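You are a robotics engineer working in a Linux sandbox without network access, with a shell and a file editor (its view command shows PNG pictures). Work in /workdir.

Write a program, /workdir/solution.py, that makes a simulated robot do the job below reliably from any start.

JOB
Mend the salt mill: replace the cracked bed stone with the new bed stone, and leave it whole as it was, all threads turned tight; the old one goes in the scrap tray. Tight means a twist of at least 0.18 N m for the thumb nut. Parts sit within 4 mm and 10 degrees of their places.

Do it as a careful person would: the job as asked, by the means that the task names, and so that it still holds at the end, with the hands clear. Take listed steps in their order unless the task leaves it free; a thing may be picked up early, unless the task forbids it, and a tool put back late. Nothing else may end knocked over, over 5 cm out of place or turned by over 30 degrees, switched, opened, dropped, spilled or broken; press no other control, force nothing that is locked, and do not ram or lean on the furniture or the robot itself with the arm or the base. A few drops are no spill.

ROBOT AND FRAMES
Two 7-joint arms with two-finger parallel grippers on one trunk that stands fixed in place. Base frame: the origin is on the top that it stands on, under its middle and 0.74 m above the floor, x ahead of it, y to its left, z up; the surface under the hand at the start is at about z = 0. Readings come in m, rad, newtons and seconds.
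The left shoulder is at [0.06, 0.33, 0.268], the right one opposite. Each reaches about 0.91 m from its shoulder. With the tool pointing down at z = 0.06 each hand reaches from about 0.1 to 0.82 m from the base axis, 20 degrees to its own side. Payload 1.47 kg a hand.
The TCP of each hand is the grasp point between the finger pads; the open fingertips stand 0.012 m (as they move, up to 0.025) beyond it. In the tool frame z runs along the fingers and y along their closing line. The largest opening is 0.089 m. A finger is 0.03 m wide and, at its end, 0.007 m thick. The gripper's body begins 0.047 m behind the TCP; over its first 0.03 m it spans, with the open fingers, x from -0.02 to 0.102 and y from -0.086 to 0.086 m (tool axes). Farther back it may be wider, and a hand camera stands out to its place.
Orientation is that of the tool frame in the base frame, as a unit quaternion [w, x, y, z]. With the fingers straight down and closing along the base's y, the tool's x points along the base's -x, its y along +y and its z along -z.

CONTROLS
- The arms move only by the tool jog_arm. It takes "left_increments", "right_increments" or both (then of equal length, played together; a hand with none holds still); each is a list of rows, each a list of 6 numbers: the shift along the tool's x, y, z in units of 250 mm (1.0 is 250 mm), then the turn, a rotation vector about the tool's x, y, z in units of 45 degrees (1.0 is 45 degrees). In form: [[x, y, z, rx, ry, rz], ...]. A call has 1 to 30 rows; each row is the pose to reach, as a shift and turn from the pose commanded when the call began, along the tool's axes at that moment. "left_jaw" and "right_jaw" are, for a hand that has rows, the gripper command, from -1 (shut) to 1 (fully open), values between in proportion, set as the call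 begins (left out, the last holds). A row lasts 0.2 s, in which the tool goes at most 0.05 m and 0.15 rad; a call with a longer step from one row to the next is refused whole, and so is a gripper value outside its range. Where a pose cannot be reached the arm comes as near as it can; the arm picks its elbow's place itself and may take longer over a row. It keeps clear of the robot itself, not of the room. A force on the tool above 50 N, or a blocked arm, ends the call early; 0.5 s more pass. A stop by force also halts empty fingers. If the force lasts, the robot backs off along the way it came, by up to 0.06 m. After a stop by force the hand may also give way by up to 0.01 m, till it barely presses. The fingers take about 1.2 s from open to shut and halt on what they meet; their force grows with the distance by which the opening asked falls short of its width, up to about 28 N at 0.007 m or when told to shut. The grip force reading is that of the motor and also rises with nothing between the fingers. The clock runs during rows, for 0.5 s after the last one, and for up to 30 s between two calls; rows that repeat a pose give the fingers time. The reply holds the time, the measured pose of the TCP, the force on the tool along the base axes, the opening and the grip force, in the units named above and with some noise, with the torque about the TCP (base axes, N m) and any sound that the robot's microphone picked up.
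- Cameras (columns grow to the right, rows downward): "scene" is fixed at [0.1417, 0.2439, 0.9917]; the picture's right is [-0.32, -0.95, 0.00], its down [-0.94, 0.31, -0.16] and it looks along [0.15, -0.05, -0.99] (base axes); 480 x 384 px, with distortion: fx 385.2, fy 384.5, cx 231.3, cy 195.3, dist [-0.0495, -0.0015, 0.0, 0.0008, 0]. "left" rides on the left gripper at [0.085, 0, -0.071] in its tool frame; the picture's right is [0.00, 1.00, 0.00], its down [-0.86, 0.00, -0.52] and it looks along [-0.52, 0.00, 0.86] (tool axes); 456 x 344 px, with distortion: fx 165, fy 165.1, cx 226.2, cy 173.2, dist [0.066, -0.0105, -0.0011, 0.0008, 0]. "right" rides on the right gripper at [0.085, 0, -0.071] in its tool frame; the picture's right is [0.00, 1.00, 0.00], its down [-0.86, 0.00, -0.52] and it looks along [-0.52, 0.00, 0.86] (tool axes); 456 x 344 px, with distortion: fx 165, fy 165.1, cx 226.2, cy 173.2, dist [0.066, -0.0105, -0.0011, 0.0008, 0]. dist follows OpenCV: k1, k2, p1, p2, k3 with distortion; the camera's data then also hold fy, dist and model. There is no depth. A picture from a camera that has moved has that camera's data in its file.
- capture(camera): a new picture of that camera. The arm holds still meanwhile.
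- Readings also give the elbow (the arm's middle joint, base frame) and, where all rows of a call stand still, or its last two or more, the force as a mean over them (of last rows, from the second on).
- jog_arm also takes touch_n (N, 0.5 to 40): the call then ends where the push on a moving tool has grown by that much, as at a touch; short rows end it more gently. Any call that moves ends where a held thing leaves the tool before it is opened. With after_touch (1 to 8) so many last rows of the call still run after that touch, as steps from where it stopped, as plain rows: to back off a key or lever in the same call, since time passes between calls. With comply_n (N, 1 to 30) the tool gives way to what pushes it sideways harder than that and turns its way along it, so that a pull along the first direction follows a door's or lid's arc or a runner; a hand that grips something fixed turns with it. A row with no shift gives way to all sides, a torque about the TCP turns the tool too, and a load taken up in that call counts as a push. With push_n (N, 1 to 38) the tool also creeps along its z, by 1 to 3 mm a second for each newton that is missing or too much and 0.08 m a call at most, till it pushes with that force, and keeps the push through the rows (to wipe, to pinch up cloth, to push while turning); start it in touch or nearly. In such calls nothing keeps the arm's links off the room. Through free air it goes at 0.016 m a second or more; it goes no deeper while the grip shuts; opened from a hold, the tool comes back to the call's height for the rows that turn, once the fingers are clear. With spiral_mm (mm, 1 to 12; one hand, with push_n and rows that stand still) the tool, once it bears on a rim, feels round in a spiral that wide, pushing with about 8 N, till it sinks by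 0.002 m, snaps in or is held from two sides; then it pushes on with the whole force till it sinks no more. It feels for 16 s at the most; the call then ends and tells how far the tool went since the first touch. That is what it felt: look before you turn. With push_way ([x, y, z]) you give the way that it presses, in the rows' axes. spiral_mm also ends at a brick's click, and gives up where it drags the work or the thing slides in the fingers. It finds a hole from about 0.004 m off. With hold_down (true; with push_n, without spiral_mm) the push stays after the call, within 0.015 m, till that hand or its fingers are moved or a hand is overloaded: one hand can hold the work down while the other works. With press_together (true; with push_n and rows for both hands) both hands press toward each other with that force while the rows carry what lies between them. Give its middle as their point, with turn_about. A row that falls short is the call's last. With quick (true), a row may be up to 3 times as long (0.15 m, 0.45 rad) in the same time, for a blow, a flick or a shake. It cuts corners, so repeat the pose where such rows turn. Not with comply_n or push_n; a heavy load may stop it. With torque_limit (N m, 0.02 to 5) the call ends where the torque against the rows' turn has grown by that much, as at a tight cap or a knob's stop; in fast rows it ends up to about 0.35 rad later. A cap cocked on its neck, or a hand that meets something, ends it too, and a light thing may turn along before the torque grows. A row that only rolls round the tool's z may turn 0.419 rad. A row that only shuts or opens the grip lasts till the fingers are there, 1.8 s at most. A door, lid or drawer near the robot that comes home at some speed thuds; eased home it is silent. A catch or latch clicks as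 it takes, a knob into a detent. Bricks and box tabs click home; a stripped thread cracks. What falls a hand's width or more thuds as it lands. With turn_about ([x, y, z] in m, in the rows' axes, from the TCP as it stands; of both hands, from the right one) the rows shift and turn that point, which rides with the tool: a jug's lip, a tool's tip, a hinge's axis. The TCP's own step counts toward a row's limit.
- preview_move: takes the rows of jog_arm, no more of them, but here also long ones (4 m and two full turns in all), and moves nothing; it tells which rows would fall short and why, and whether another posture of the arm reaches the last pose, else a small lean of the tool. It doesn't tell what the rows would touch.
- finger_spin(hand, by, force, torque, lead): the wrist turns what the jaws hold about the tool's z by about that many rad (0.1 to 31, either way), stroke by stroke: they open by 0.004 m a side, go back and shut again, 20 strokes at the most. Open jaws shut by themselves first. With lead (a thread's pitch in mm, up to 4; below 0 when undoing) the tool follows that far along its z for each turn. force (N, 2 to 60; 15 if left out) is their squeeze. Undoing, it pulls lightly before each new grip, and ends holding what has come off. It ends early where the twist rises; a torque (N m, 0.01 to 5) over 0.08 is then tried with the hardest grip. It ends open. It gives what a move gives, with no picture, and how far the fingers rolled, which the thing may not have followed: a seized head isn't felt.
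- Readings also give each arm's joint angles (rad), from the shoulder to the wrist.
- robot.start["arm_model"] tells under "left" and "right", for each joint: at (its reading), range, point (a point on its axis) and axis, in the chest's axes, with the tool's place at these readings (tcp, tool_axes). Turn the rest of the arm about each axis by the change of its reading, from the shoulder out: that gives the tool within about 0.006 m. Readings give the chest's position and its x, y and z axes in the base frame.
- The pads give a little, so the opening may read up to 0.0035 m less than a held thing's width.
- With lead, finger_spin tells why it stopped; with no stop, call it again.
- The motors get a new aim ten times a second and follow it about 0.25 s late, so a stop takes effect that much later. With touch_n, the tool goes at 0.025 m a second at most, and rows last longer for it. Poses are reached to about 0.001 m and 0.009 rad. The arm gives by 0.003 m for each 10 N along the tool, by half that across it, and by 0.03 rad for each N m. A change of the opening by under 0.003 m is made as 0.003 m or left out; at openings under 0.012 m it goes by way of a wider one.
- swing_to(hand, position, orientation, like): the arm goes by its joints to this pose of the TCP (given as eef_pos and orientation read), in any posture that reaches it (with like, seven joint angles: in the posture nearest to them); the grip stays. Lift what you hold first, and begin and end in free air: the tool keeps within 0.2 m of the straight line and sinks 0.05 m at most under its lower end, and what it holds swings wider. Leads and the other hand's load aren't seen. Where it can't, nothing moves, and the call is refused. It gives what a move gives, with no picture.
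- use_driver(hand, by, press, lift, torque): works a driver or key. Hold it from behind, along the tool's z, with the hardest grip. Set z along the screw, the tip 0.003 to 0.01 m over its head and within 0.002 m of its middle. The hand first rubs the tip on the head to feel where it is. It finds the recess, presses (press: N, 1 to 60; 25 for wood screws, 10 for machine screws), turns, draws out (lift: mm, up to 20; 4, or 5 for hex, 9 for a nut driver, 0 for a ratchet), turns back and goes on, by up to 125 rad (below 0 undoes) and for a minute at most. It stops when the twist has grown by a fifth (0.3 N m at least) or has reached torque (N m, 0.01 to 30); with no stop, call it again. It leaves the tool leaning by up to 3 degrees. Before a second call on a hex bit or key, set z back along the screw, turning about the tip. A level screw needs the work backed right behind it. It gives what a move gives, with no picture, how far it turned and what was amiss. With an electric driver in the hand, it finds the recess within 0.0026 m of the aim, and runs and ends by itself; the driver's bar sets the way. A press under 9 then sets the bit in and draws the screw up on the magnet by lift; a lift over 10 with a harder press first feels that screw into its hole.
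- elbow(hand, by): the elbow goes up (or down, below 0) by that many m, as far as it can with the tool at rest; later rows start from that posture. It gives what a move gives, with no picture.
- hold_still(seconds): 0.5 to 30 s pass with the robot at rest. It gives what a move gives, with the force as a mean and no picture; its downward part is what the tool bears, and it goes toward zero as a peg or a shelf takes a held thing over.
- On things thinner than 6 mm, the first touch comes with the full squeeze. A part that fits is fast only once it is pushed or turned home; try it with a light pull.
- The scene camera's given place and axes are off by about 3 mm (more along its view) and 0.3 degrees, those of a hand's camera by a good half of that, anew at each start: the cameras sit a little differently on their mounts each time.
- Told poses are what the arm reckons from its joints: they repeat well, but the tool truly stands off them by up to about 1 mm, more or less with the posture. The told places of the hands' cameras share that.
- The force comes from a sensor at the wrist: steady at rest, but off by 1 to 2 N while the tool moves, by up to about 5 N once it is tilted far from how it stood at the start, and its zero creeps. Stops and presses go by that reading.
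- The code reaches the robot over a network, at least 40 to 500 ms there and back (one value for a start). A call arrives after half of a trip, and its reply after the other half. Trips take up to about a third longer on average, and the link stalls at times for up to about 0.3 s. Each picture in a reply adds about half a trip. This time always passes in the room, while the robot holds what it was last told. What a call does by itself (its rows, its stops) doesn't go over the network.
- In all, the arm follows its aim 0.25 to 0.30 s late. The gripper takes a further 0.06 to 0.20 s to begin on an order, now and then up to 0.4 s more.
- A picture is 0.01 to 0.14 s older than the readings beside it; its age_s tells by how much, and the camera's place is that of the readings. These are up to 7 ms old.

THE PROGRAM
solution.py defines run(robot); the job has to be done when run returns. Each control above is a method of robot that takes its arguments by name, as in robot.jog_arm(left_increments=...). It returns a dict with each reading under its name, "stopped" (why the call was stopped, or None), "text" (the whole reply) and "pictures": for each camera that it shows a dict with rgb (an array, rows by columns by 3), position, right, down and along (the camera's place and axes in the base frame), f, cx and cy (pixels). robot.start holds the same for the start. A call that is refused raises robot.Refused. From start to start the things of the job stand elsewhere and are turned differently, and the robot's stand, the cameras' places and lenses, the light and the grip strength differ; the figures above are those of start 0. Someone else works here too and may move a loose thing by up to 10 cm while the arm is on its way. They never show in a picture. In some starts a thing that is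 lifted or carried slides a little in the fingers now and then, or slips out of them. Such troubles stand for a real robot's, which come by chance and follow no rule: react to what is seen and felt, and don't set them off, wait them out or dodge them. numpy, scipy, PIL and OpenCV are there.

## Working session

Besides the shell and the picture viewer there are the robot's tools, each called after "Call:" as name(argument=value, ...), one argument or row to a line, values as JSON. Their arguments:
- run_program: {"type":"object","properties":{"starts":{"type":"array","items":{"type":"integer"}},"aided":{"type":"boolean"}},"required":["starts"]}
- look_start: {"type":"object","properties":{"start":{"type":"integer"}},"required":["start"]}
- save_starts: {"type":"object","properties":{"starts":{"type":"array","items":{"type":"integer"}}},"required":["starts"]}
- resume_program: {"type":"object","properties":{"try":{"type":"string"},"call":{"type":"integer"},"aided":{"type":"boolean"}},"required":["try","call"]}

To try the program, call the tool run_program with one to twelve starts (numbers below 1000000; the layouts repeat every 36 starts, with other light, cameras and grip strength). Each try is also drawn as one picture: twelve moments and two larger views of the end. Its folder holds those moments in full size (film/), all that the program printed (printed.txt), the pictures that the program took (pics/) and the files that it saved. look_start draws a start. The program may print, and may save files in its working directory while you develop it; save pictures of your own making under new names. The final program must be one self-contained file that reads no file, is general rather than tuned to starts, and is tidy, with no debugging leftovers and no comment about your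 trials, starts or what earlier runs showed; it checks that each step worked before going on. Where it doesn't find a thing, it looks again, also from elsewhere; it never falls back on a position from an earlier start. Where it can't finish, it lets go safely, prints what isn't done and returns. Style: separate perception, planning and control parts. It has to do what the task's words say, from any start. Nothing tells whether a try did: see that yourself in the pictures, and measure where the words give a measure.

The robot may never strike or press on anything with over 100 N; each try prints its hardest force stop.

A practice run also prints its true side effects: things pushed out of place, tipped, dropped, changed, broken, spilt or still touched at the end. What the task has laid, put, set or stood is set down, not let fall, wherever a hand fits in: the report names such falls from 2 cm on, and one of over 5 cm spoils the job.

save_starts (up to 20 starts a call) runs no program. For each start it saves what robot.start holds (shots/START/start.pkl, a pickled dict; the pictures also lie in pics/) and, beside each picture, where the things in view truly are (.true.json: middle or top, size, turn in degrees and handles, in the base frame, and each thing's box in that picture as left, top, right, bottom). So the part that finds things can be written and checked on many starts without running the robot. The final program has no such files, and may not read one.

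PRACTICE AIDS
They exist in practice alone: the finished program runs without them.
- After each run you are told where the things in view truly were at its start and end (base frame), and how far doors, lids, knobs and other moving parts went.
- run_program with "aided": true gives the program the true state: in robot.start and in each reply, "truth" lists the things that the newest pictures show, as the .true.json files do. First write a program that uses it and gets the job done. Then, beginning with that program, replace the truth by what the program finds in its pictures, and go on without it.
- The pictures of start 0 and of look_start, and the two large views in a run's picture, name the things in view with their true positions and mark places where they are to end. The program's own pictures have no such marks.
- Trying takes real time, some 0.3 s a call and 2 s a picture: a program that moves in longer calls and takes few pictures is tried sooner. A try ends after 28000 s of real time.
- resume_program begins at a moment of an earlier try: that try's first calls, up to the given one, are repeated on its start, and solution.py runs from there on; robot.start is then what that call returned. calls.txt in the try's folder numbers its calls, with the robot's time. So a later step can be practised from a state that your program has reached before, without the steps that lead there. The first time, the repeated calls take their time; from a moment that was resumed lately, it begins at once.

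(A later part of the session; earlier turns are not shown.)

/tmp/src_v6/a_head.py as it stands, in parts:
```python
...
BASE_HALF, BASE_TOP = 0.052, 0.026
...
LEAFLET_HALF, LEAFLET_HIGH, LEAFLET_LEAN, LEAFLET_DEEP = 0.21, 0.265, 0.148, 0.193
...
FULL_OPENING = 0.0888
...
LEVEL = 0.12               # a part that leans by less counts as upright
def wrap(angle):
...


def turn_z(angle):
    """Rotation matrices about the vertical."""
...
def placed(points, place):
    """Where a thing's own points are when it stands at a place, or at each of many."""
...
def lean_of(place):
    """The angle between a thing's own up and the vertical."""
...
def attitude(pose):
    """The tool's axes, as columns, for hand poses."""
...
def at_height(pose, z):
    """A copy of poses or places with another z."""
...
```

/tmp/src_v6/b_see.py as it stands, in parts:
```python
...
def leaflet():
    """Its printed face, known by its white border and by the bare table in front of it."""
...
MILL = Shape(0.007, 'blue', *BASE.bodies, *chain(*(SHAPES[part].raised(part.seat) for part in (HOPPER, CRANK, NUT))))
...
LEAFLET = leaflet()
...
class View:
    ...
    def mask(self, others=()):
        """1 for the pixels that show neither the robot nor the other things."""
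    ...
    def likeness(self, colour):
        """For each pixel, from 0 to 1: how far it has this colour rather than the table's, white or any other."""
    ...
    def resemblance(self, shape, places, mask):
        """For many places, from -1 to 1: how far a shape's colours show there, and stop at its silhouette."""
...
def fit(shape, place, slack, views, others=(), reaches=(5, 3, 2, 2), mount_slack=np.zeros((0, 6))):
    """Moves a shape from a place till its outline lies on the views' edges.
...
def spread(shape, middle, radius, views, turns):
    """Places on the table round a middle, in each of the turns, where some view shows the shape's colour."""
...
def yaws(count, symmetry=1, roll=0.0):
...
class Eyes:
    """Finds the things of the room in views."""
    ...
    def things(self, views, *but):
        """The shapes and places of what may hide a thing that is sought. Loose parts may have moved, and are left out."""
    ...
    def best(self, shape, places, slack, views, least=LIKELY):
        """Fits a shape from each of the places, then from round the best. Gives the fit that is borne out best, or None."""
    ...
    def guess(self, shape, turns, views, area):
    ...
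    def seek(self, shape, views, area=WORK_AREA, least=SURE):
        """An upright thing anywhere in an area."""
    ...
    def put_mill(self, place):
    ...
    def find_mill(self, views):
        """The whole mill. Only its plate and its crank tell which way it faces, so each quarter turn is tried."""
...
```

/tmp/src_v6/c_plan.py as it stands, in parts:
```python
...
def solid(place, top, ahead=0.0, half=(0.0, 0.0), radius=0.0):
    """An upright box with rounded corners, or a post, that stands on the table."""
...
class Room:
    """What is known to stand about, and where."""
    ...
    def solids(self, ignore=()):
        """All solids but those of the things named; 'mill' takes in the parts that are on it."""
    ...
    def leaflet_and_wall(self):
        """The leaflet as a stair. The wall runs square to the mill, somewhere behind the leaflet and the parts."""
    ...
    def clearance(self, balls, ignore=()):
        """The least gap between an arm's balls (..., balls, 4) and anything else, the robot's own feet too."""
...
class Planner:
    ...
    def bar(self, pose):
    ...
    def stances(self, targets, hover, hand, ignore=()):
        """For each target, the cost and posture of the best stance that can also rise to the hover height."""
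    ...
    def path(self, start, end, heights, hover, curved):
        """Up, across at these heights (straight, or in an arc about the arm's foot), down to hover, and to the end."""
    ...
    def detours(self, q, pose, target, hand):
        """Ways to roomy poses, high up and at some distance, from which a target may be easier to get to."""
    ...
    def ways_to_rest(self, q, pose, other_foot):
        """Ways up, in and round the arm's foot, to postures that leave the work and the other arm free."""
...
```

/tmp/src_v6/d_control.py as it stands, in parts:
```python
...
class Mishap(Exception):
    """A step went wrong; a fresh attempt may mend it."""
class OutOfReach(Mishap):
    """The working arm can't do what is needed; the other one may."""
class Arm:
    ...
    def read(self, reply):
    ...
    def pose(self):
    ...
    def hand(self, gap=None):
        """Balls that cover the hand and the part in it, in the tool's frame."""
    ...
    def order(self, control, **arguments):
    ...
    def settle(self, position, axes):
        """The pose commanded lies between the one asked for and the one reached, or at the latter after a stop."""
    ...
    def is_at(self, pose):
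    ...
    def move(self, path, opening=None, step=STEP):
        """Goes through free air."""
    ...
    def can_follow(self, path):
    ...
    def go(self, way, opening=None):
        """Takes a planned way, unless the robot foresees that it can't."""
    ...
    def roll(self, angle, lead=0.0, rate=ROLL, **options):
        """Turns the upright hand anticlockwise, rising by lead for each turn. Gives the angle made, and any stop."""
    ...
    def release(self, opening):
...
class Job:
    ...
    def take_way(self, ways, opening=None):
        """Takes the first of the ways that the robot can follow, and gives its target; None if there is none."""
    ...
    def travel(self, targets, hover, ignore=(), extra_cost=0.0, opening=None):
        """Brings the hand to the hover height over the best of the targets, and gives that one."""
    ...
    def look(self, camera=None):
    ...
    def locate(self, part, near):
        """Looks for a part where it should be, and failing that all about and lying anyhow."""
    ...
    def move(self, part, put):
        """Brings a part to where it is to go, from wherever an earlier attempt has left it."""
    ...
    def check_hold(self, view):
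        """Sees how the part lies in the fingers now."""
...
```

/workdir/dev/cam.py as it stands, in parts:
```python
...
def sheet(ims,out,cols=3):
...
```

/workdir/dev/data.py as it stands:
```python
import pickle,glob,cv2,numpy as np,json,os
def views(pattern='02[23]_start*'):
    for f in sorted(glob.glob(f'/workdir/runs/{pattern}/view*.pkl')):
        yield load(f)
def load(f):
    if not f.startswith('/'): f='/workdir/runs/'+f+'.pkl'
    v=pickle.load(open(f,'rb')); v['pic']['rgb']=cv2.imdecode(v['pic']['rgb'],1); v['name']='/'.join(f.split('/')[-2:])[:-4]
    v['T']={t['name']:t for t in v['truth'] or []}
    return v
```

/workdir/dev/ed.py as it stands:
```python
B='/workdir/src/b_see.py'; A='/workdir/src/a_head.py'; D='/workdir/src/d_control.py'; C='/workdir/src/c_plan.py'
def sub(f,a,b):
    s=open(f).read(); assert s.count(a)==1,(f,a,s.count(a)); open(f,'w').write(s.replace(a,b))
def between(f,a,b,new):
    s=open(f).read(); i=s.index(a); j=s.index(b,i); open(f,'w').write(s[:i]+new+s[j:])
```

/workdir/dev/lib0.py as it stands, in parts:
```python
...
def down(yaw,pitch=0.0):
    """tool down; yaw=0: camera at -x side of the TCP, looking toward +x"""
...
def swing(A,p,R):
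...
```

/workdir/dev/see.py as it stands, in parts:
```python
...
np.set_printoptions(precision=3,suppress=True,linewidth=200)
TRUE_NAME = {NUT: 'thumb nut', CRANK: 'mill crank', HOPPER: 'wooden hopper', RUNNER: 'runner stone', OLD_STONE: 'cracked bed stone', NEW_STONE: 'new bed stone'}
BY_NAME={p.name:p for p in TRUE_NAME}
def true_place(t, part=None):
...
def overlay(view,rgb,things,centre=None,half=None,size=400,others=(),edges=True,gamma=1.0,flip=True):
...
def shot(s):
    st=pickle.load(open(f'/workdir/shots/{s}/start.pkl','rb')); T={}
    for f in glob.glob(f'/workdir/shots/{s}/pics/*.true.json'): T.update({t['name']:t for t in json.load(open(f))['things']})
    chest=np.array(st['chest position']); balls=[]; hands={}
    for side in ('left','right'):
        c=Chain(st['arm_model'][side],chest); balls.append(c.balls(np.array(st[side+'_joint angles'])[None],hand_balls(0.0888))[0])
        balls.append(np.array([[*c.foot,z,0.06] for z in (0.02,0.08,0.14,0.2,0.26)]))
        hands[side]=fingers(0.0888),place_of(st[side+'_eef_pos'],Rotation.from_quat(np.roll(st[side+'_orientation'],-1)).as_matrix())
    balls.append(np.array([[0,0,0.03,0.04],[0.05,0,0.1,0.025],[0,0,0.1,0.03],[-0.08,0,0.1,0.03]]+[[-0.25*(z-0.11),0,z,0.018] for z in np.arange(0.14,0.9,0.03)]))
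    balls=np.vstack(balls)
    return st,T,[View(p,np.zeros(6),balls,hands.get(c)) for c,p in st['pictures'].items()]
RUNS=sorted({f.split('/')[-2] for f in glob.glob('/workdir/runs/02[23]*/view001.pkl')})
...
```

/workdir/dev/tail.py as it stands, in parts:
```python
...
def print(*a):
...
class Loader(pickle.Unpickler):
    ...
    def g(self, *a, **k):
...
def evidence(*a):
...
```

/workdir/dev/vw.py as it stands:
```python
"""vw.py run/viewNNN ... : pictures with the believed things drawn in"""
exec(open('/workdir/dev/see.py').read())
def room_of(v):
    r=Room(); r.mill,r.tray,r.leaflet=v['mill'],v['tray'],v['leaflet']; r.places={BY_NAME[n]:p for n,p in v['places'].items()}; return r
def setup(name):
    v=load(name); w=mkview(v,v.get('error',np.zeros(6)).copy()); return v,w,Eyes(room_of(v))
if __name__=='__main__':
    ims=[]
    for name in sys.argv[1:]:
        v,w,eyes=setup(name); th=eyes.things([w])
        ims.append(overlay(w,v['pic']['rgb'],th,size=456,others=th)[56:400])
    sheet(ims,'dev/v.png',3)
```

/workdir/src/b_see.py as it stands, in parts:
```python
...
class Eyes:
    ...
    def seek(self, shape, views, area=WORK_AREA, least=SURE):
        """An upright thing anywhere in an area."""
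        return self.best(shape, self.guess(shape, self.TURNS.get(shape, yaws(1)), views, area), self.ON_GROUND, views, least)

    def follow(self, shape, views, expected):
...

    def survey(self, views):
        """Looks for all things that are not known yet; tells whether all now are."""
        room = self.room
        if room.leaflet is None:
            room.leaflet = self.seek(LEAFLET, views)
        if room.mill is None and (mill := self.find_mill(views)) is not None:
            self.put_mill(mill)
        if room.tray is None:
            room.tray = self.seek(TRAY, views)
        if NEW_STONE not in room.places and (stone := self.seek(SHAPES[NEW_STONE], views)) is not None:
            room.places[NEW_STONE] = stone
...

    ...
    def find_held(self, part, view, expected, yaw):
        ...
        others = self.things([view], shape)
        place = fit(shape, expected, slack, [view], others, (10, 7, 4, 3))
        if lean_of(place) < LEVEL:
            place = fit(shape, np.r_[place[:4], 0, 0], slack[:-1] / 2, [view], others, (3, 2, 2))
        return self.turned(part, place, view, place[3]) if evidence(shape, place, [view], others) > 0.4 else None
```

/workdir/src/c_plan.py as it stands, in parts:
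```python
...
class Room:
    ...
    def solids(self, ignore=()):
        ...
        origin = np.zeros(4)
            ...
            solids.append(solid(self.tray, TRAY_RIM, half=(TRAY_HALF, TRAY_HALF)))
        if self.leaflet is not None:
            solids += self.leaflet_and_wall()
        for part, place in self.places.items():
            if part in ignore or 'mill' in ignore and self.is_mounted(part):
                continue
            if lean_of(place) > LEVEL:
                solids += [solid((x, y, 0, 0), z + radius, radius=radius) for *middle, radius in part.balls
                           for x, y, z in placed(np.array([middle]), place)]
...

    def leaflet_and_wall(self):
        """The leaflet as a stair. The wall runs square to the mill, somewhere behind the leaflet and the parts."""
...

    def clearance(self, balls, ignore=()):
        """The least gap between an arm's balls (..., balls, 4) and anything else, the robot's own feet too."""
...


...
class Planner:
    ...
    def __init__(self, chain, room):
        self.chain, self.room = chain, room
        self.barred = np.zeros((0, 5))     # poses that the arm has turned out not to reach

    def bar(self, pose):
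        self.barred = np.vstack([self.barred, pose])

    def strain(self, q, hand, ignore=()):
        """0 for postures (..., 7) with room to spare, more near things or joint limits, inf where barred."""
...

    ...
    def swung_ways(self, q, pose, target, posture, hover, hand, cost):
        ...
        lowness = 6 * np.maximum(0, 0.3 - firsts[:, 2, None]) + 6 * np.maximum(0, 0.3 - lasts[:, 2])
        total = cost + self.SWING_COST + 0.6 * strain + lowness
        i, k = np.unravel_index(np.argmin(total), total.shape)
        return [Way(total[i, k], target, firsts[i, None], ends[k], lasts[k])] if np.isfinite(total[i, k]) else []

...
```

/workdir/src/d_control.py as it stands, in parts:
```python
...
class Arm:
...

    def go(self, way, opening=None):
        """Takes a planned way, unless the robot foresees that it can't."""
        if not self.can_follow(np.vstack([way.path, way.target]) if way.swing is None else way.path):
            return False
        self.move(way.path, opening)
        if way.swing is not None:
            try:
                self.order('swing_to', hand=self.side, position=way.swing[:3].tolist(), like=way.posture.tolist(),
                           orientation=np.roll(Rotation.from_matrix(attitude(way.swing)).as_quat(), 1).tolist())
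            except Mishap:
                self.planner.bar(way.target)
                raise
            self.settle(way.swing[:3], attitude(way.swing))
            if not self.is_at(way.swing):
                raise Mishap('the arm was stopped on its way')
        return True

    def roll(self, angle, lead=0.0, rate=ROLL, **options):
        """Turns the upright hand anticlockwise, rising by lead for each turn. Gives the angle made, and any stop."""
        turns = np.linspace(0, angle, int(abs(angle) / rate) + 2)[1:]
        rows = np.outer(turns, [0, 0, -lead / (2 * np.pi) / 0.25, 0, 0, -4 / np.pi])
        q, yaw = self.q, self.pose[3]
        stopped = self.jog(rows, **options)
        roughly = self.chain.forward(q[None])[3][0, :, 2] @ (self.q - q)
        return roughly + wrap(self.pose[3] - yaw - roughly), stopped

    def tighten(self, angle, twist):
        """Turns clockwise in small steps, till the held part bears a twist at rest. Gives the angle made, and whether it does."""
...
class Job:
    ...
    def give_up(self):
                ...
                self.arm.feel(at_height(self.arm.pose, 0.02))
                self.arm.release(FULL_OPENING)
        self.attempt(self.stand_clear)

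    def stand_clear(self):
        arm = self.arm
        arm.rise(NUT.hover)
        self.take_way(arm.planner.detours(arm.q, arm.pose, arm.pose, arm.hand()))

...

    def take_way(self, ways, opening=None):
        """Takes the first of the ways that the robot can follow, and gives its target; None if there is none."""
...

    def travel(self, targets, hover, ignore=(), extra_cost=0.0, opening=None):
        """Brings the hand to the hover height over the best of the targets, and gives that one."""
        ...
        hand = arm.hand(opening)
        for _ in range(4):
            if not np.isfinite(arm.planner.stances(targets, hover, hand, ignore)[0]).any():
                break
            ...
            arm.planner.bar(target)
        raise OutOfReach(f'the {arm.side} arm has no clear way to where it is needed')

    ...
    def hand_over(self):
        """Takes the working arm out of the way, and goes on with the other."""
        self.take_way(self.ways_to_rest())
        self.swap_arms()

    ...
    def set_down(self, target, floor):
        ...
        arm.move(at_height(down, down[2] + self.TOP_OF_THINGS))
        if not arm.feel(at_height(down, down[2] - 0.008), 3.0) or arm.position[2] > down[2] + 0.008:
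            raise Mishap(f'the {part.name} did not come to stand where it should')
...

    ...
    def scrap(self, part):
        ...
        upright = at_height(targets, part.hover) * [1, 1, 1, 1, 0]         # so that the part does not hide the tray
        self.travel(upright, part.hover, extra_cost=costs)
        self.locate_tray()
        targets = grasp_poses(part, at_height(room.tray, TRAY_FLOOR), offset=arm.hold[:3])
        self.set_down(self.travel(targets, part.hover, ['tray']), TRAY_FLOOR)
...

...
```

View /workdir/dev/v.png

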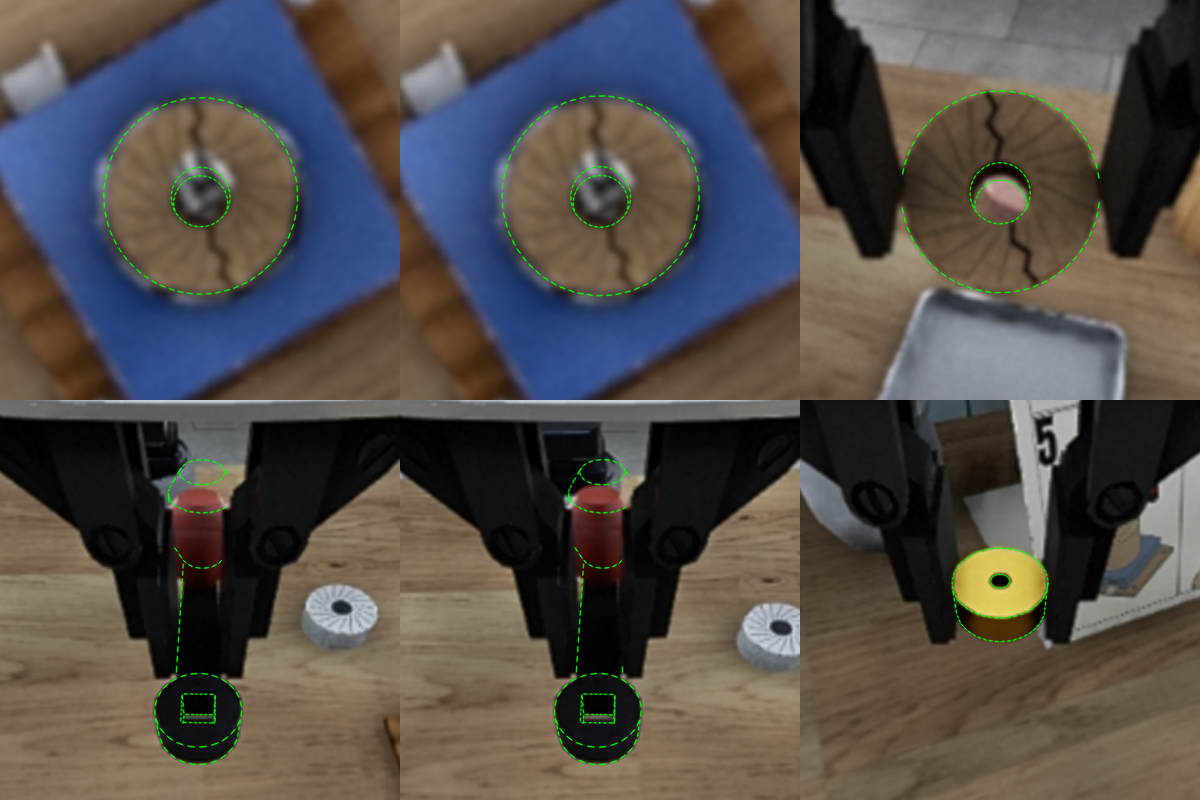

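```bash
cd /workdir; export OMP_NUM_THREADS=1 OPENBLAS_NUM_THREADS=1; python3 - <<'E'
exec(open('dev/ed.py').read())
# leaflet after the mill
sub(B,"""        if room.leaflet is None:
            room.leaflet = self.seek(LEAFLET, views)
        if room.mill is None and (mill := self.find_mill(views)) is not None:
            self.put_mill(mill)
""","""        if room.mill is None and (mill := self.find_mill(views)) is not None:
            self.put_mill(mill)
        if room.leaflet is None:
            room.leaflet = self.find_leaflet(views)
""")
sub(B,"""    def survey(self, views):
""","""    def find_leaflet(self, views):
        \"\"\"It is sought first facing the way that the mill does: elsewhere a pale floor beyond the table looks much like it.\"\"\"
        turns = self.TURNS[LEAFLET]
        likely = [turn for turn in turns if self.room.mill is not None and np.sin(turn[0] - self.room.mill[3]) > 0.8]
        tries = (self.guess(LEAFLET, some, views, self.WORK_AREA) for some in (likely, turns) if some)
        places = (self.best(LEAFLET, places, self.ON_GROUND, views, self.SURE) for places in tries)
        return next((place for place in places if place is not None), None)

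    def survey(self, views):
""")
sub(B,"""        place = fit(shape, expected, slack, [view], others, (10, 7, 4, 3))
        if lean_of(place) < LEVEL:
""","""        tips = np.array([0.0, 1.7, -1.7])
        fits = [fit(shape, expected + tip * slack[-1], slack, [view], others, (10, 7, 4, 3)) for tip in tips]
        place = fits[np.argmax([evidence(shape, place, [view], others) for place in fits] - 0.03 * np.abs(tips))]
        if lean_of(place) < LEVEL:
""")
# wall
sub(C,"""        if self.leaflet is not None:
            solids += self.leaflet_and_wall()
""","""        if self.leaflet is not None:
            solids += [solid(self.leaflet, LEAFLET_HIGH * (k + 1) / 16, (front + LEAFLET_DEEP) / 2,
                             ((LEAFLET_DEEP - front) / 2, LEAFLET_HALF), 0.004)
                       for k, front in enumerate(np.arange(16) * LEAFLET_LEAN / 16)]         # as a stair
        if self.leaflet is not None or self.mill is not None:
            solids.append(self.wall())
""")
between(C,"    def leaflet_and_wall(self):","    def clearance(self","""    def wall(self):
        \"\"\"The wall runs square to the mill, behind the parts and the leaflet, or behind the least room that a leaflet needs.\"\"\"
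        if self.leaflet is None:
            yaw, corners = self.mill[3] + np.pi / 2, placed(np.array([[0, BASE_HALF + LEAFLET_DEEP, 0]]), self.mill)
        else:
            yaw = self.leaflet[3] - (0.0 if self.mill is None else wrap(4 * (self.leaflet[3] - self.mill[3])) / 4)
            corners = placed(np.array([[LEAFLET_DEEP, y, 0] for y in (LEAFLET_HALF, -LEAFLET_HALF)]), self.leaflet)
        back = turn_z(yaw)[:, 0]
        behind = max([*corners @ back, *(place[:3] @ back + part.radius for part, place in self.places.items())])
        return solid((0, 0, 0, yaw), 2.0, behind + 1.0, (1.0, 3.0))

""")
# refused swings
sub(C,"""# poses that the arm has turned out not to reach
""","""# poses that the arm has turned out not to reach
        self.refused = np.zeros((0, 2, 7))     # the first and last postures of swings that the robot would not make
""")
sub(C,"""        total = cost + self.SWING_COST + 0.6 * strain + lowness
""","""        like_first, like_last = (np.abs(q[:, None] - self.refused[:, k]).max(2) < 0.5 for k, q in enumerate((rises, ends)))
        refusals = like_first @ (1 + 2 * like_last.T)
        total = cost + self.SWING_COST + 0.6 * strain + lowness + np.where(refusals < 3, 8.0 * refusals, np.inf)
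""")
sub(C,"""    def strain(self, q""","""    def bar_swing(self, first, last):
        self.refused = np.vstack([self.refused, [[first, last]]])

    def strain(self, q""")
between(D,"    def go(self, way","    def roll(self","""    def go(self, way, opening=None):
        \"\"\"Takes a planned way; tells whether the robot made all of it.\"\"\"
        self.move(way.path, opening)
        if way.swing is None:
            return True
        try:
            self.order('swing_to', hand=self.side, position=way.swing[:3].tolist(), like=way.posture.tolist(),
                       orientation=np.roll(Rotation.from_matrix(attitude(way.swing)).as_quat(), 1).tolist())
        except Mishap:
            self.planner.bar_swing(self.q, way.posture)
            return False
        self.settle(way.swing[:3], attitude(way.swing))
        if not self.is_at(way.swing):
            raise Mishap('the arm was stopped on its way')
        return True

    def best_way(self, ways):
        \"\"\"The best of the ways that the robot foresees it can follow, or None. A part is carried low if it can be.\"\"\"
        ways = sorted(ways, key=lambda way: way.cost + 18 * way.path[:, 2].max() * bool(self.held))
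        return next((way for way in ways[:6]
                     if self.can_follow(np.vstack([way.path, way.target]) if way.swing is None else way.path)), None)

    def go_any(self, ways):
        if way := self.best_way(ways):
            self.go(way)

""")
between(D,"    def take_way(self","    def travel(self","")
between(D,"        for _ in range(4):\n            if not np.isfinite(arm.planner.stances","        raise OutOfReach(f'the {arm.side} arm has no clear","""        for _ in range(6):
            if not np.isfinite(arm.planner.stances(targets, hover, hand, ignore)[0]).any():
                break
            way = arm.best_way(arm.planner.ways(arm.q, arm.pose, targets, hover, hand, ignore, extra_cost))
            if way is None:
                arm.go_any(arm.planner.detours(arm.q, arm.pose, targets[0], hand))
            elif arm.go(way, opening):
                if not arm.is_at(at_height(way.target, hover)):
                    arm.move(at_height(way.target, hover))
                if arm.can_follow(way.target[None]):
                    return way.target
                arm.planner.bar(way.target)
""")
sub(D,"        self.take_way(arm.planner.detours(arm.q, arm.pose, arm.pose, arm.hand()))","        arm.go_any(arm.planner.detours(arm.q, arm.pose, arm.pose, arm.hand()))")
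sub(D,"        self.take_way(self.ways_to_rest())","        self.arm.go_any(self.ways_to_rest())")
# looking upright, and setting down
sub(D,"""            arm.release(FULL_OPENING)
            self.locate(part, room.places.get(part, room.let_go_at))
""","""            arm.release(FULL_OPENING)
            if abs(arm.pose[4]) > LEVEL:       # a leaning hand looks along the spindle, and can't tell heights on it
                with suppress(Mishap):
                    self.travel(arm.pose[None] * [1, 1, 1, 1, 0], part.hover)
            self.locate(part, room.places.get(part, room.let_go_at))
""")
sub(D,"down[2] - 0.008), 3.0) or arm.position[2] > down[2] + 0.008:","down[2] - 0.010), 3.0) or arm.position[2] > down[2] + 0.013:")
sub(D,"""        self.travel(upright, part.hover, extra_cost=costs)
""","""        self.travel(upright, part.hover, extra_cost=costs)
        self.check_hold(self.look())
""")
E
grep -n "take_way\|leaflet_and_wall" src/*.py dev/tail.py; python3 dev/build.py; python3 dev/t21.py; ALL=1 python3 dev/t5.py 31 67 103 139 175 211 247 283 319 1 37 73 | cut -c1-150
```

```text
[ 0.109 -0.1    0.03   1.572  0.     0.   ] 0.8319719086362954
[ 0.108 -0.1    0.034  1.574  0.     0.   ] 0.8525512491705545
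052_start139/view029 [ 0.25   0.111  0.144  2.229  0.296 -0.543] [ 0.255  0.112  0.134  2.229  0.28  -0.509]
052_start130/view014 [ 0.36   0.041  0.141  3.097 -0.001 -0.003] [ 0.361  0.041  0.141  3.1    0.144 -0.003]
052_start130/view015 [0.336 0.016 0.141 3.084 0.002 0.004] [0.337 0.016 0.141 3.094 0.124 0.002]
052_start130/view007 [ 0.362  0.498  0.14  -2.187  0.    -0.007] [ 0.362  0.498  0.141 -2.187  0.     0.   ]
  31 True   6.1s | 0.91 ? [-0.07  0.01  3.14] | 0.76 2 0 | 0.77 1 0 | 0.80 3 0
  67 False 11.4s | leafl none | 0.74 4 -0 | 0.75 4 -0 | 0.86 3 0
 103 False  9.8s | leafl none | 0.83 5 -0 | 0.73 4 -0 | 0.82 5 -0
 139 False 10.3s | leafl none | 0.77 15 -0 | 0.69 1 -0 | 0.82 16 0
 175 True   5.4s | 0.95 ? [-0.07  0.01  3.14] | 0.82 3 -0 | 0.72 4 -1 | 0.81 3 -0
 211 False 11.2s | leafl none | 0.79 5 0 | 0.65 6 -2 | 0.80 4 -0
 247 True   6.5s | 0.94 ? [-0.07  0.01  3.14] | 0.65 7 -0 | 0.72 2 -0 | 0.82 6 -0
 283 False  9.5s | leafl none | thumb none (listed) | 0.76 6 -0 | 0.81 5 -0
 319 False  9.8s | leafl none | 0.78 5 -0 | 0.74 3 -0 | 0.82 3 0
   1 False 10.6s | leafl none | 0.74 12 2 | scrap none (listed) | 0.75 3 -0
  37 False 10.7s | leafl none | 0.83 7 -1 | 0.74 4 0 | 0.88 6 0
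  73 False  8.7s | leafl none | thumb none (listed) | 0.68 1 2 | 0.74 1 -0
```

```bash
cd /workdir; export OMP_NUM_THREADS=1 OPENBLAS_NUM_THREADS=1; cat > dev/t20.py <<'E'
exec(open('/workdir/dev/see.py').read())
ims=[]
for s in map(int,sys.argv[1:]):
    st,T,W=shot(s); room=Room(); eyes=Eyes(room)
    turns=[t for t in eyes.TURNS[LEAFLET] if np.sin(t[0]-np.pi/2)>0.8]
    G=list(eyes.guess(LEAFLET,turns,W,eyes.WORK_AREA))
    F=[fit(LEAFLET,g,eyes.ON_GROUND,W,[]) for g in G]
    p=np.array([-0.069,0.012,0,np.pi,0,0])
    p=fit(LEAFLET,p,eyes.ON_GROUND*2,W,[],(12,8,5,3,2))
    P=spread(LEAFLET,*eyes.WORK_AREA,W,turns); near=P[np.linalg.norm(P[:,:2]-p[:2],axis=1)<0.03]
    print(s,'true',p[[0,1,3]],'ev %.2f'%evidence(LEAFLET,p,W,[]),'res',['%.2f'%w.resemblance(LEAFLET,p[None],w.mask())[0] for w in W],len(P),len(near),len(near) and '%.2f'%sum(w.resemblance(LEAFLET,near,w.mask()) for w in W).max())
    print('   ',*['%s %.2f %.2f'%(f[[0,1,3]].round(2),sum(w.resemblance(LEAFLET,g[None],w.mask())[0] for w in W),evidence(LEAFLET,f,W,[])) for g,f in zip(G,F)][:6])
    k=list(st['pictures']).index('scene'); im=np.repeat(255*W[k].likeness('white')[...,None],3,2)
    ims.append(overlay(W[k],(im*(0.3+0.7*W[k].mask()[...,None])).astype(np.uint8),[(LEAFLET,p)],size=456)[45:411])
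sheet(ims,'dev/v.png',3)
E
python3 dev/t20.py 67 103 139 211 283 319 1 37 73
```

```text
67 true [-0.064 -0.002  3.135] ev 0.76 res ['0.21', '0.00', '0.00'] 16632 36 0.21
    [ 0.15 -0.23  2.94] 0.41 0.13 [ 0.27 -0.03  2.99] 0.44 0.07 [0.12 0.26 3.12] 0.40 0.06 [ 0.17 -0.05  3.57] 0.39 0.04 [0.19 0.27 3.86] 0.37 0.07 [ 0.15 -0.19  2.92] 0.38 0.10
103 true [-0.069  0.002  3.143] ev 0.92 res ['0.37', '0.00', '0.00'] 15106 34 0.34
    [ 0.25 -0.05  2.88] 0.55 0.05 [0.27 0.01 2.98] 0.46 0.05 [ 0.33 -0.1   2.49] 0.40 0.01 [0.29 0.08 2.65] 0.43 0.05 [0.3  0.25 3.04] 0.45 0.19 [0.32 0.1  2.47] 0.41 0.02
139 true [-0.082  0.006  3.142] ev 0.78 res ['0.31', '0.00', '0.00'] 14889 34 0.27
    [0.32 0.12 2.52] 0.44 0.06 [ 0.25 -0.07  2.93] 0.47 0.03 [ 0.21 -0.23  3.16] 0.41 0.00 [ 0.26 -0.    2.74] 0.40 0.01 [0.38 0.21 2.6 ] 0.38 0.06 [0.44 0.18 3.23] 0.33 0.04
211 true [-0.067  0.001  3.146] ev 0.93 res ['0.32', '0.00', '0.00'] 19082 34 0.27
    [ 0.24 -0.28  3.12] 0.44 0.00 [0.38 0.5  2.49] 0.40 0.04 [ 0.24 -0.34  3.13] 0.38 0.01 [ 0.35 -0.05  2.61] 0.39 0.01 [ 0.32 -0.04  2.49] 0.37 0.00 [0.3  0.31 3.68] 0.37 0.06
283 true [-0.067 -0.001  3.137] ev 0.95 res ['0.38', '0.00', '0.00'] 18858 35 0.35
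    [ 0.24 -0.07  2.73] 0.51 0.06 [ 0.2  -0.24  3.12] 0.43 -0.02 [ 0.27 -0.07  2.98] 0.48 0.05 [0.27 0.26 3.3 ] 0.40 0.15 [-0.07 -0.    3.14] 0.40 0.95 [ 0.3  -0.06  3.22] 0.45 0.06
319 true [-0.068 -0.002  3.136] ev 0.87 res ['0.34', '0.00', '0.00'] 14539 36 0.36
    [ 0.21 -0.33  3.17] 0.47 -0.01 [ 0.21 -0.24  3.15] 0.49 -0.00 [ 0.26 -0.06  2.96] 0.45 0.03 [ 0.25 -0.07  2.89] 0.48 0.03 [0.36 0.22 2.69] 0.37 0.09 [-0.06  0.    3.16] 0.39 0.77
1 true [-0.076  0.045  3.265] ev 0.20 res ['-0.29', '0.00', '0.00'] 15848 34 0.18
    [0.29 0.16 2.43] 0.56 0.07 [0.17 0.   3.4 ] 0.53 0.09 [0.24 0.02 2.69] 0.54 0.07 [ 0.17 -0.11  2.93] 0.48 0.04 [0.31 0.11 2.46] 0.48 0.01 [0.35 0.26 2.8 ] 0.50 0.07
37 true [-0.09   0.033  3.116] ev 0.04 res ['-0.06', '0.00', '0.00'] 15624 34 0.03
    [0.27 0.02 2.84] 0.53 0.07 [0.27 0.07 2.79] 0.49 0.05 [ 0.23 -0.13  3.15] 0.50 -0.01 [0.31 0.17 2.61] 0.42 0.04 [0.31 0.18 2.3 ] 0.43 0.06 [0.3  0.05 3.02] 0.45 0.04
73 true [-0.069  0.007  3.115] ev 0.11 res ['-0.17', '0.00', '0.00'] 15939 35 0.04
    [ 0.17 -0.02  3.19] 0.52 0.01 [0.25 0.   2.76] 0.52 0.06 [ 0.18 -0.1   3.22] 0.50 0.04 [0.17 0.05 3.24] 0.55 0.05 [0.27 0.1  2.63] 0.48 0.04 [0.24 0.01 2.7 ] 0.51 0.07
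```

View /workdir/dev/v.png

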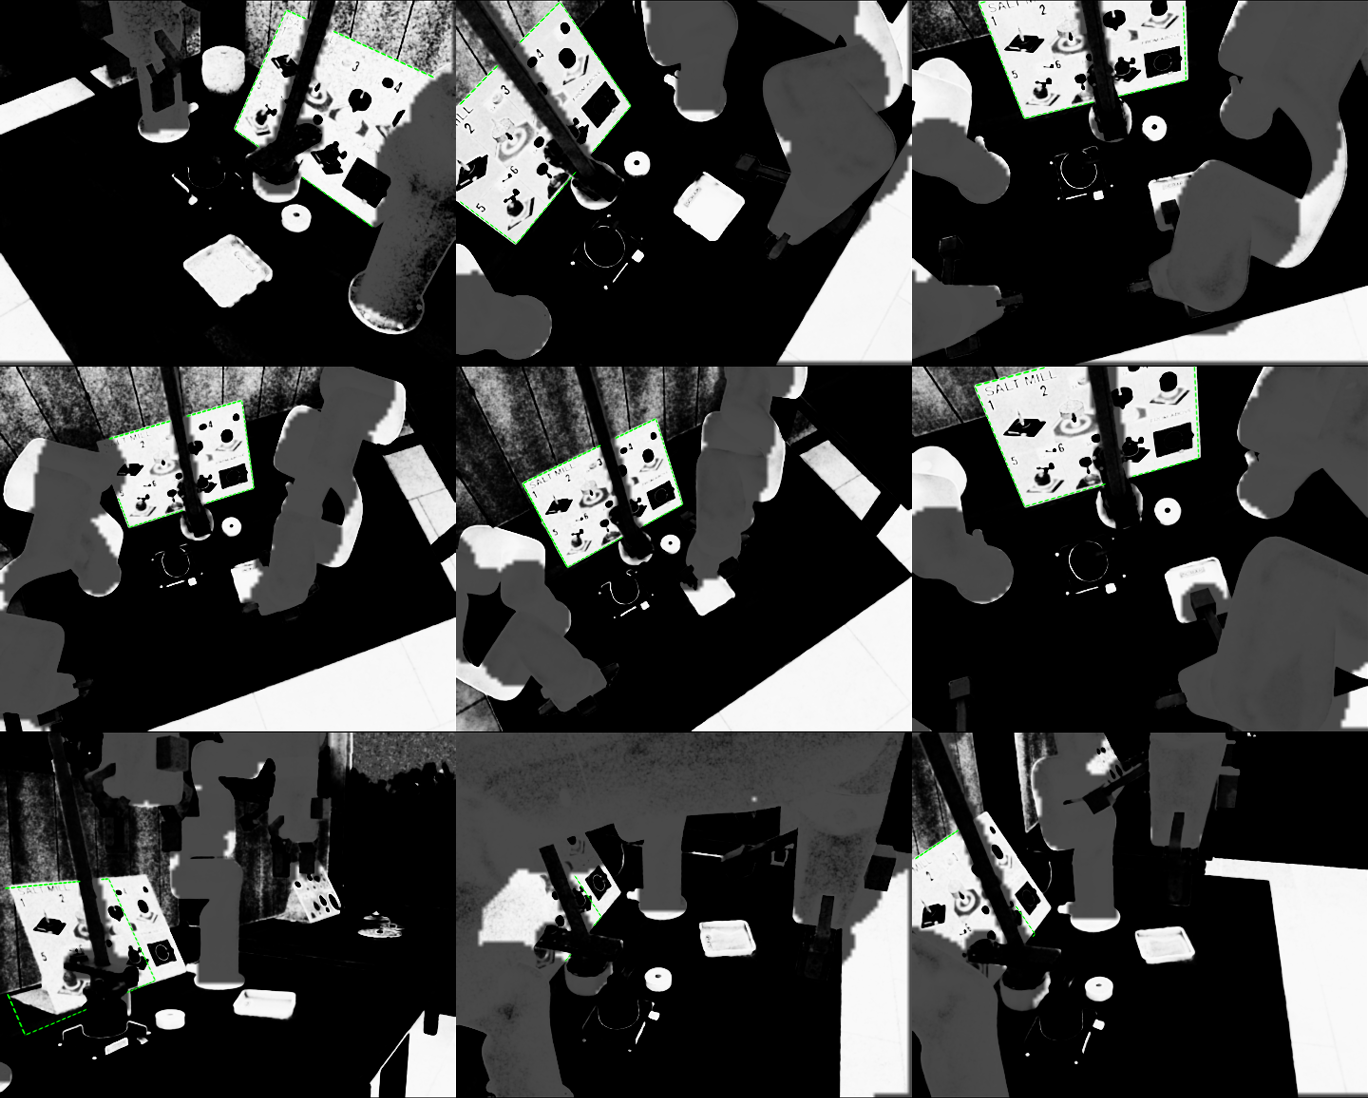

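```bash
cd /workdir; export OMP_NUM_THREADS=1 OPENBLAS_NUM_THREADS=1; python3 - <<'E'
exec(open('dev/ed.py').read())
between(B,"    def find_leaflet(self","    def survey(self","")
sub(B,"""        if room.mill is None and (mill := self.find_mill(views)) is not None:
            self.put_mill(mill)
        if room.leaflet is None:
            room.leaflet = self.find_leaflet(views)
""","""        if room.leaflet is None:
            room.leaflet = self.seek(LEAFLET, views)
        if room.mill is None and (mill := self.find_mill(views)) is not None:
            self.put_mill(mill)
""")
sub(B,"""        return self.best(shape, self.guess(shape, self.TURNS.get(shape, yaws(1)), views, area), self.ON_GROUND, views, least)
""","""        places = chain(*(self.guess(shape, self.TURNS.get(shape, yaws(1)), [view], area) for view in views))
        return self.best(shape, places, self.ON_GROUND, views, least)
""")
E
sed -i 's/e=evidence(shape,p,W,eyes.things.*/e=evidence(shape,p,W,eyes.things(W,shape))/' dev/t5.py
cat > dev/par2.sh <<'E'
# par2.sh script starts... : on two cores
s=$1; shift; a=""; b=""; k=0; for x in "$@"; do if [ $((k%2)) = 0 ]; then a="$a $x"; else b="$b $x"; fi; k=$((k+1)); done
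(python3 $s $a > /tmp/a.txt 2>&1 & python3 $s $b > /tmp/b.txt 2>&1; wait); cat /tmp/a.txt /tmp/b.txt | sort -s -n
E
timeout 570 sh dev/par2.sh dev/t5.py $(ls shots | sort -n) | cut -c1-150
```

```text
   1 True   8.6s | 0.69 ? [-0.06  0.13  3.14] | 0.74 12 1 | 0.68 0 0 | 0.75 3 0
   4 False  9.9s | 0.80 1 -0 | 0.72 2 0 | scrap none (listed) | 0.73 2 -0
   5 False  9.4s | 0.70 4 0 | 0.69 4 1 | 0.66 10 -2 | new b none (listed)
   8 False  8.8s | 0.89 3 1 | 0.79 2 0 | 0.77 2 -0 | new b none (listed)
  12 True   9.2s | 0.84 1 0 | 0.74 2 0 | 0.75 ? [ 0.14 -0.04  0.11] | 0.88 3 -0
  22 False  7.8s | 0.75 6 -2 | 0.71 3 0 | 0.70 3 1 | new b none (listed)
  29 False  9.2s | 0.80 2 1 | 0.73 2 0 | scrap none (listed) | 0.83 2 0
  31 True   6.4s | 0.91 ? [-0.07  0.01  3.14] | 0.76 2 0 | 0.77 1 0 | 0.80 3 0
  34 True   7.6s | 0.89 2 0 | 0.70 2 -0 | 0.80 ? [0.13 0.13 1.09] | 0.82 2 -0
  36 False  7.2s | 0.78 3 1 | 0.77 0 -0 | 0.74 2 -0 | new b none (listed)
  37 False  8.0s | leafl none | 0.83 7 -1 | 0.75 3 0 | 0.88 6 0
  41 False  7.6s | 0.75 5 0 | 0.66 2 0 | 0.70 2 0 | new b none (listed)
  42 True   8.2s | 0.82 ? [ 0.51  0.22 -0.11] | 0.72 1 0 | 0.77 ? [ 0.42 -0.15 -0.41] | 0.72 2 -0
  47 False  6.6s | 0.71 7 1 | thumb none (listed) | 0.72 2 -1 | 0.86 8 0
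  48 False  6.8s | 0.74 6 -0 | thumb none (listed) | 0.78 ? [ 0.15 -0.04  4.83] | 0.82 4 -0
  56 False  8.4s | 0.86 2 1 | 0.80 1 0 | scrap none (listed) | 0.87 1 -0
  58 True   9.0s | 0.89 2 -0 | 0.77 1 0 | 0.76 ? [ 0.34 -0.2   3.48] | 0.79 1 -0
  64 False  7.1s | 0.71 5 -0 | thumb none (listed) | 0.75 3 1 | 0.85 3 0
  65 False  9.5s | 0.72 9 0 | 0.73 2 -0 | scrap none (listed) | 0.73 3 -0
  67 True   7.6s | 0.76 ? [-0.06 -0.    3.13] | 0.74 4 -0 | 0.75 4 -0 | 0.86 3 0
  70 False  8.8s | 0.82 3 0 | 0.74 3 -0 | scrap none (listed) | 0.76 0 0
  73 False  7.4s | 0.66 ? [-0.07  0.14  3.14] | thumb none (listed) | 0.68 2 1 | 0.74 0 -0
 103 True   7.6s | 0.92 ? [-0.07  0.    3.14] | 0.83 5 -0 | 0.73 4 -0 | 0.82 5 -0
 139 True   7.2s | 0.78 ? [-0.08  0.01  3.14] | 0.84 15 -0 | 0.69 1 -0 | 0.82 16 0
 175 True   6.7s | 0.95 ? [-0.07  0.01  3.14] | 0.82 3 -0 | 0.72 2 1 | 0.81 3 -0
 207 False  7.8s | leafl none (listed) | 0.76 3 -2 | 0.75 3 2 | 0.78 4 -0
 208 False  5.0s | 0.77 3 0 | thumb none (listed) | 0.77 1 0 | 0.89 2 0
 211 False  7.1s | leafl none | 0.79 5 0 | 0.67 5 -0 | 0.80 4 -0
 247 True   7.3s | 0.94 ? [-0.07  0.01  3.14] | 0.65 7 -0 | 0.72 2 -0 | 0.82 6 -0
 283 True   7.6s | 0.95 ? [-0.07 -0.    3.14] | 0.65 5 169 WRONG | 0.76 5 0 | 0.81 5 -0
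 319 True   6.8s | 0.87 ? [-0.07 -0.    3.14] | 0.84 5 -0 | 0.75 3 -0 | 0.82 3 0
```

```bash
cd /workdir; export OMP_NUM_THREADS=1 OPENBLAS_NUM_THREADS=1; cat > dev/t22.py <<'E'
exec(open('/workdir/dev/see.py').read())
ims=[]
for s in map(int,sys.argv[1:]):
    st,T,W=shot(s); room=Room(); eyes=Eyes(room); room.leaflet=eyes.seek(LEAFLET,W); o=eyes.things(W,MILL)
    p=at_height(true_place(T['thumb nut']),0); p=fit(MILL,p,eyes.ON_GROUND,W,o)
    G=[g for w in W for g in eyes.guess(MILL,eyes.TURNS[MILL],[w],eyes.WORK_AREA)]
    F=[fit(MILL,g,eyes.ON_GROUND,W,o) for g in G]; E=[evidence(MILL,f,W,o) for f in F]
    print(s,'true',p[[0,1,3]],'ev %.2f'%evidence(MILL,p,W,o),['%.2f'%evidence(MILL,p,[w],o) for w in W],'res',['%.2f'%w.resemblance(MILL,p[None],w.mask())[0] for w in W])
    print('   ',*['%s>%s %.2f'%(G[i][[0,1,3]].round(3),F[i][[0,1,3]].round(3),E[i]) for i in np.argsort(E)[::-1][:3]])
    k=list(st['pictures']).index('scene'); im=st['pictures']['scene']['rgb']
    ims.append(overlay(W[k],(im*(0.5+0.5*W[k].mask()[...,None])).astype(np.uint8),[(MILL,F[np.argmax(E)])],p[:3]+[0,0,0.04],0.15,size=400))
sheet(ims,'dev/v.png',3)
E
python3 dev/t22.py 48 64 208 283 47 73;  sed -i 's/G=list(eyes.guess(LEAFLET,turns,W,/G=list(eyes.guess(LEAFLET,eyes.TURNS[LEAFLET],W[:1],/; s/^sheet.*//' dev/t20.py; python3 dev/t20.py 211
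```

```text
48 true [ 0.24   0.247 -1.576] ev 0.68 ['0.44', '0.23', '0.67'] res ['0.10', '0.09', '0.14']
    [0.252 0.244 4.567]>[0.25  0.246 4.557] 0.44 [ 0.583 -0.415  5.052]>[ 0.582 -0.417  5.106] 0.41 [0.241 0.254 0.779]>[0.241 0.256 0.79 ] 0.36
64 true [ 0.132  0.068 -0.772] ev 0.73 ['0.80', '0.00', '0.13'] res ['0.34', '0.00', '-0.01']
    [0.135 0.068 3.722]>[0.132 0.069 3.743] 0.53 [ 0.785 -0.111 -0.188]>[ 0.784 -0.108 -0.224] 0.40 [ 0.8   -0.108  6.196]>[ 0.796 -0.108  6.197] 0.36
208 true [ 0.133  0.065 -0.786] ev 0.78 ['0.81', '0.00', '0.03'] res ['0.36', '0.00', '0.01']
    [0.13  0.064 0.025]>[0.133 0.065 0.035] 0.47 [ 0.792 -0.109 -0.193]>[ 0.788 -0.11  -0.24 ] 0.30
283 true [ 0.111 -0.105  1.589] ev 0.81 ['0.82', '0.00', '0.59'] res ['0.36', '0.00', '0.11']
    [ 0.113 -0.104  4.286]>[ 0.111 -0.105  4.376] 0.60 [ 0.11  -0.102  2.223]>[ 0.111 -0.105  2.183] 0.53
47 true [ 0.134  0.062 -0.785] ev 0.64 ['0.60', '0.00', '0.04'] res ['0.20', '0.00', '0.01']
    [ 0.127  0.056 -0.195]>[ 0.127  0.056 -0.265] 0.53 [ 0.797 -0.107  6.108]>[ 0.795 -0.109  6.082] 0.37 [ 0.796 -0.107 -0.161]>[ 0.795 -0.109 -0.2  ] 0.36
73 true [ 0.11  -0.099  1.571] ev 0.66 ['0.54', '0.44', '0.56'] res ['0.22', '0.09', '0.11']
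    [ 0.118 -0.105  4.336]>[ 0.114 -0.107  4.378] 0.54 [ 0.113 -0.111  2.743]>[ 0.114 -0.107  2.754] 0.45 [ 0.11  -0.095  5.241]>[ 0.11  -0.097  5.24 ] 0.42
211 true [-0.067  0.001  3.146] ev 0.93 res ['0.32', '0.00', '0.00'] 19082 34 0.27
    [0.53 0.41 0.  ] 0.94 0.29 [ 0.53  0.46 -0.01] 0.83 0.31 [ 0.53  0.34 -0.  ] 0.77 0.18 [0.49 0.27 0.23] 0.42 0.04 [ 0.53  0.5  -0.01] 0.75 0.34 [0.49 0.3  0.19] 0.36 0.03
```

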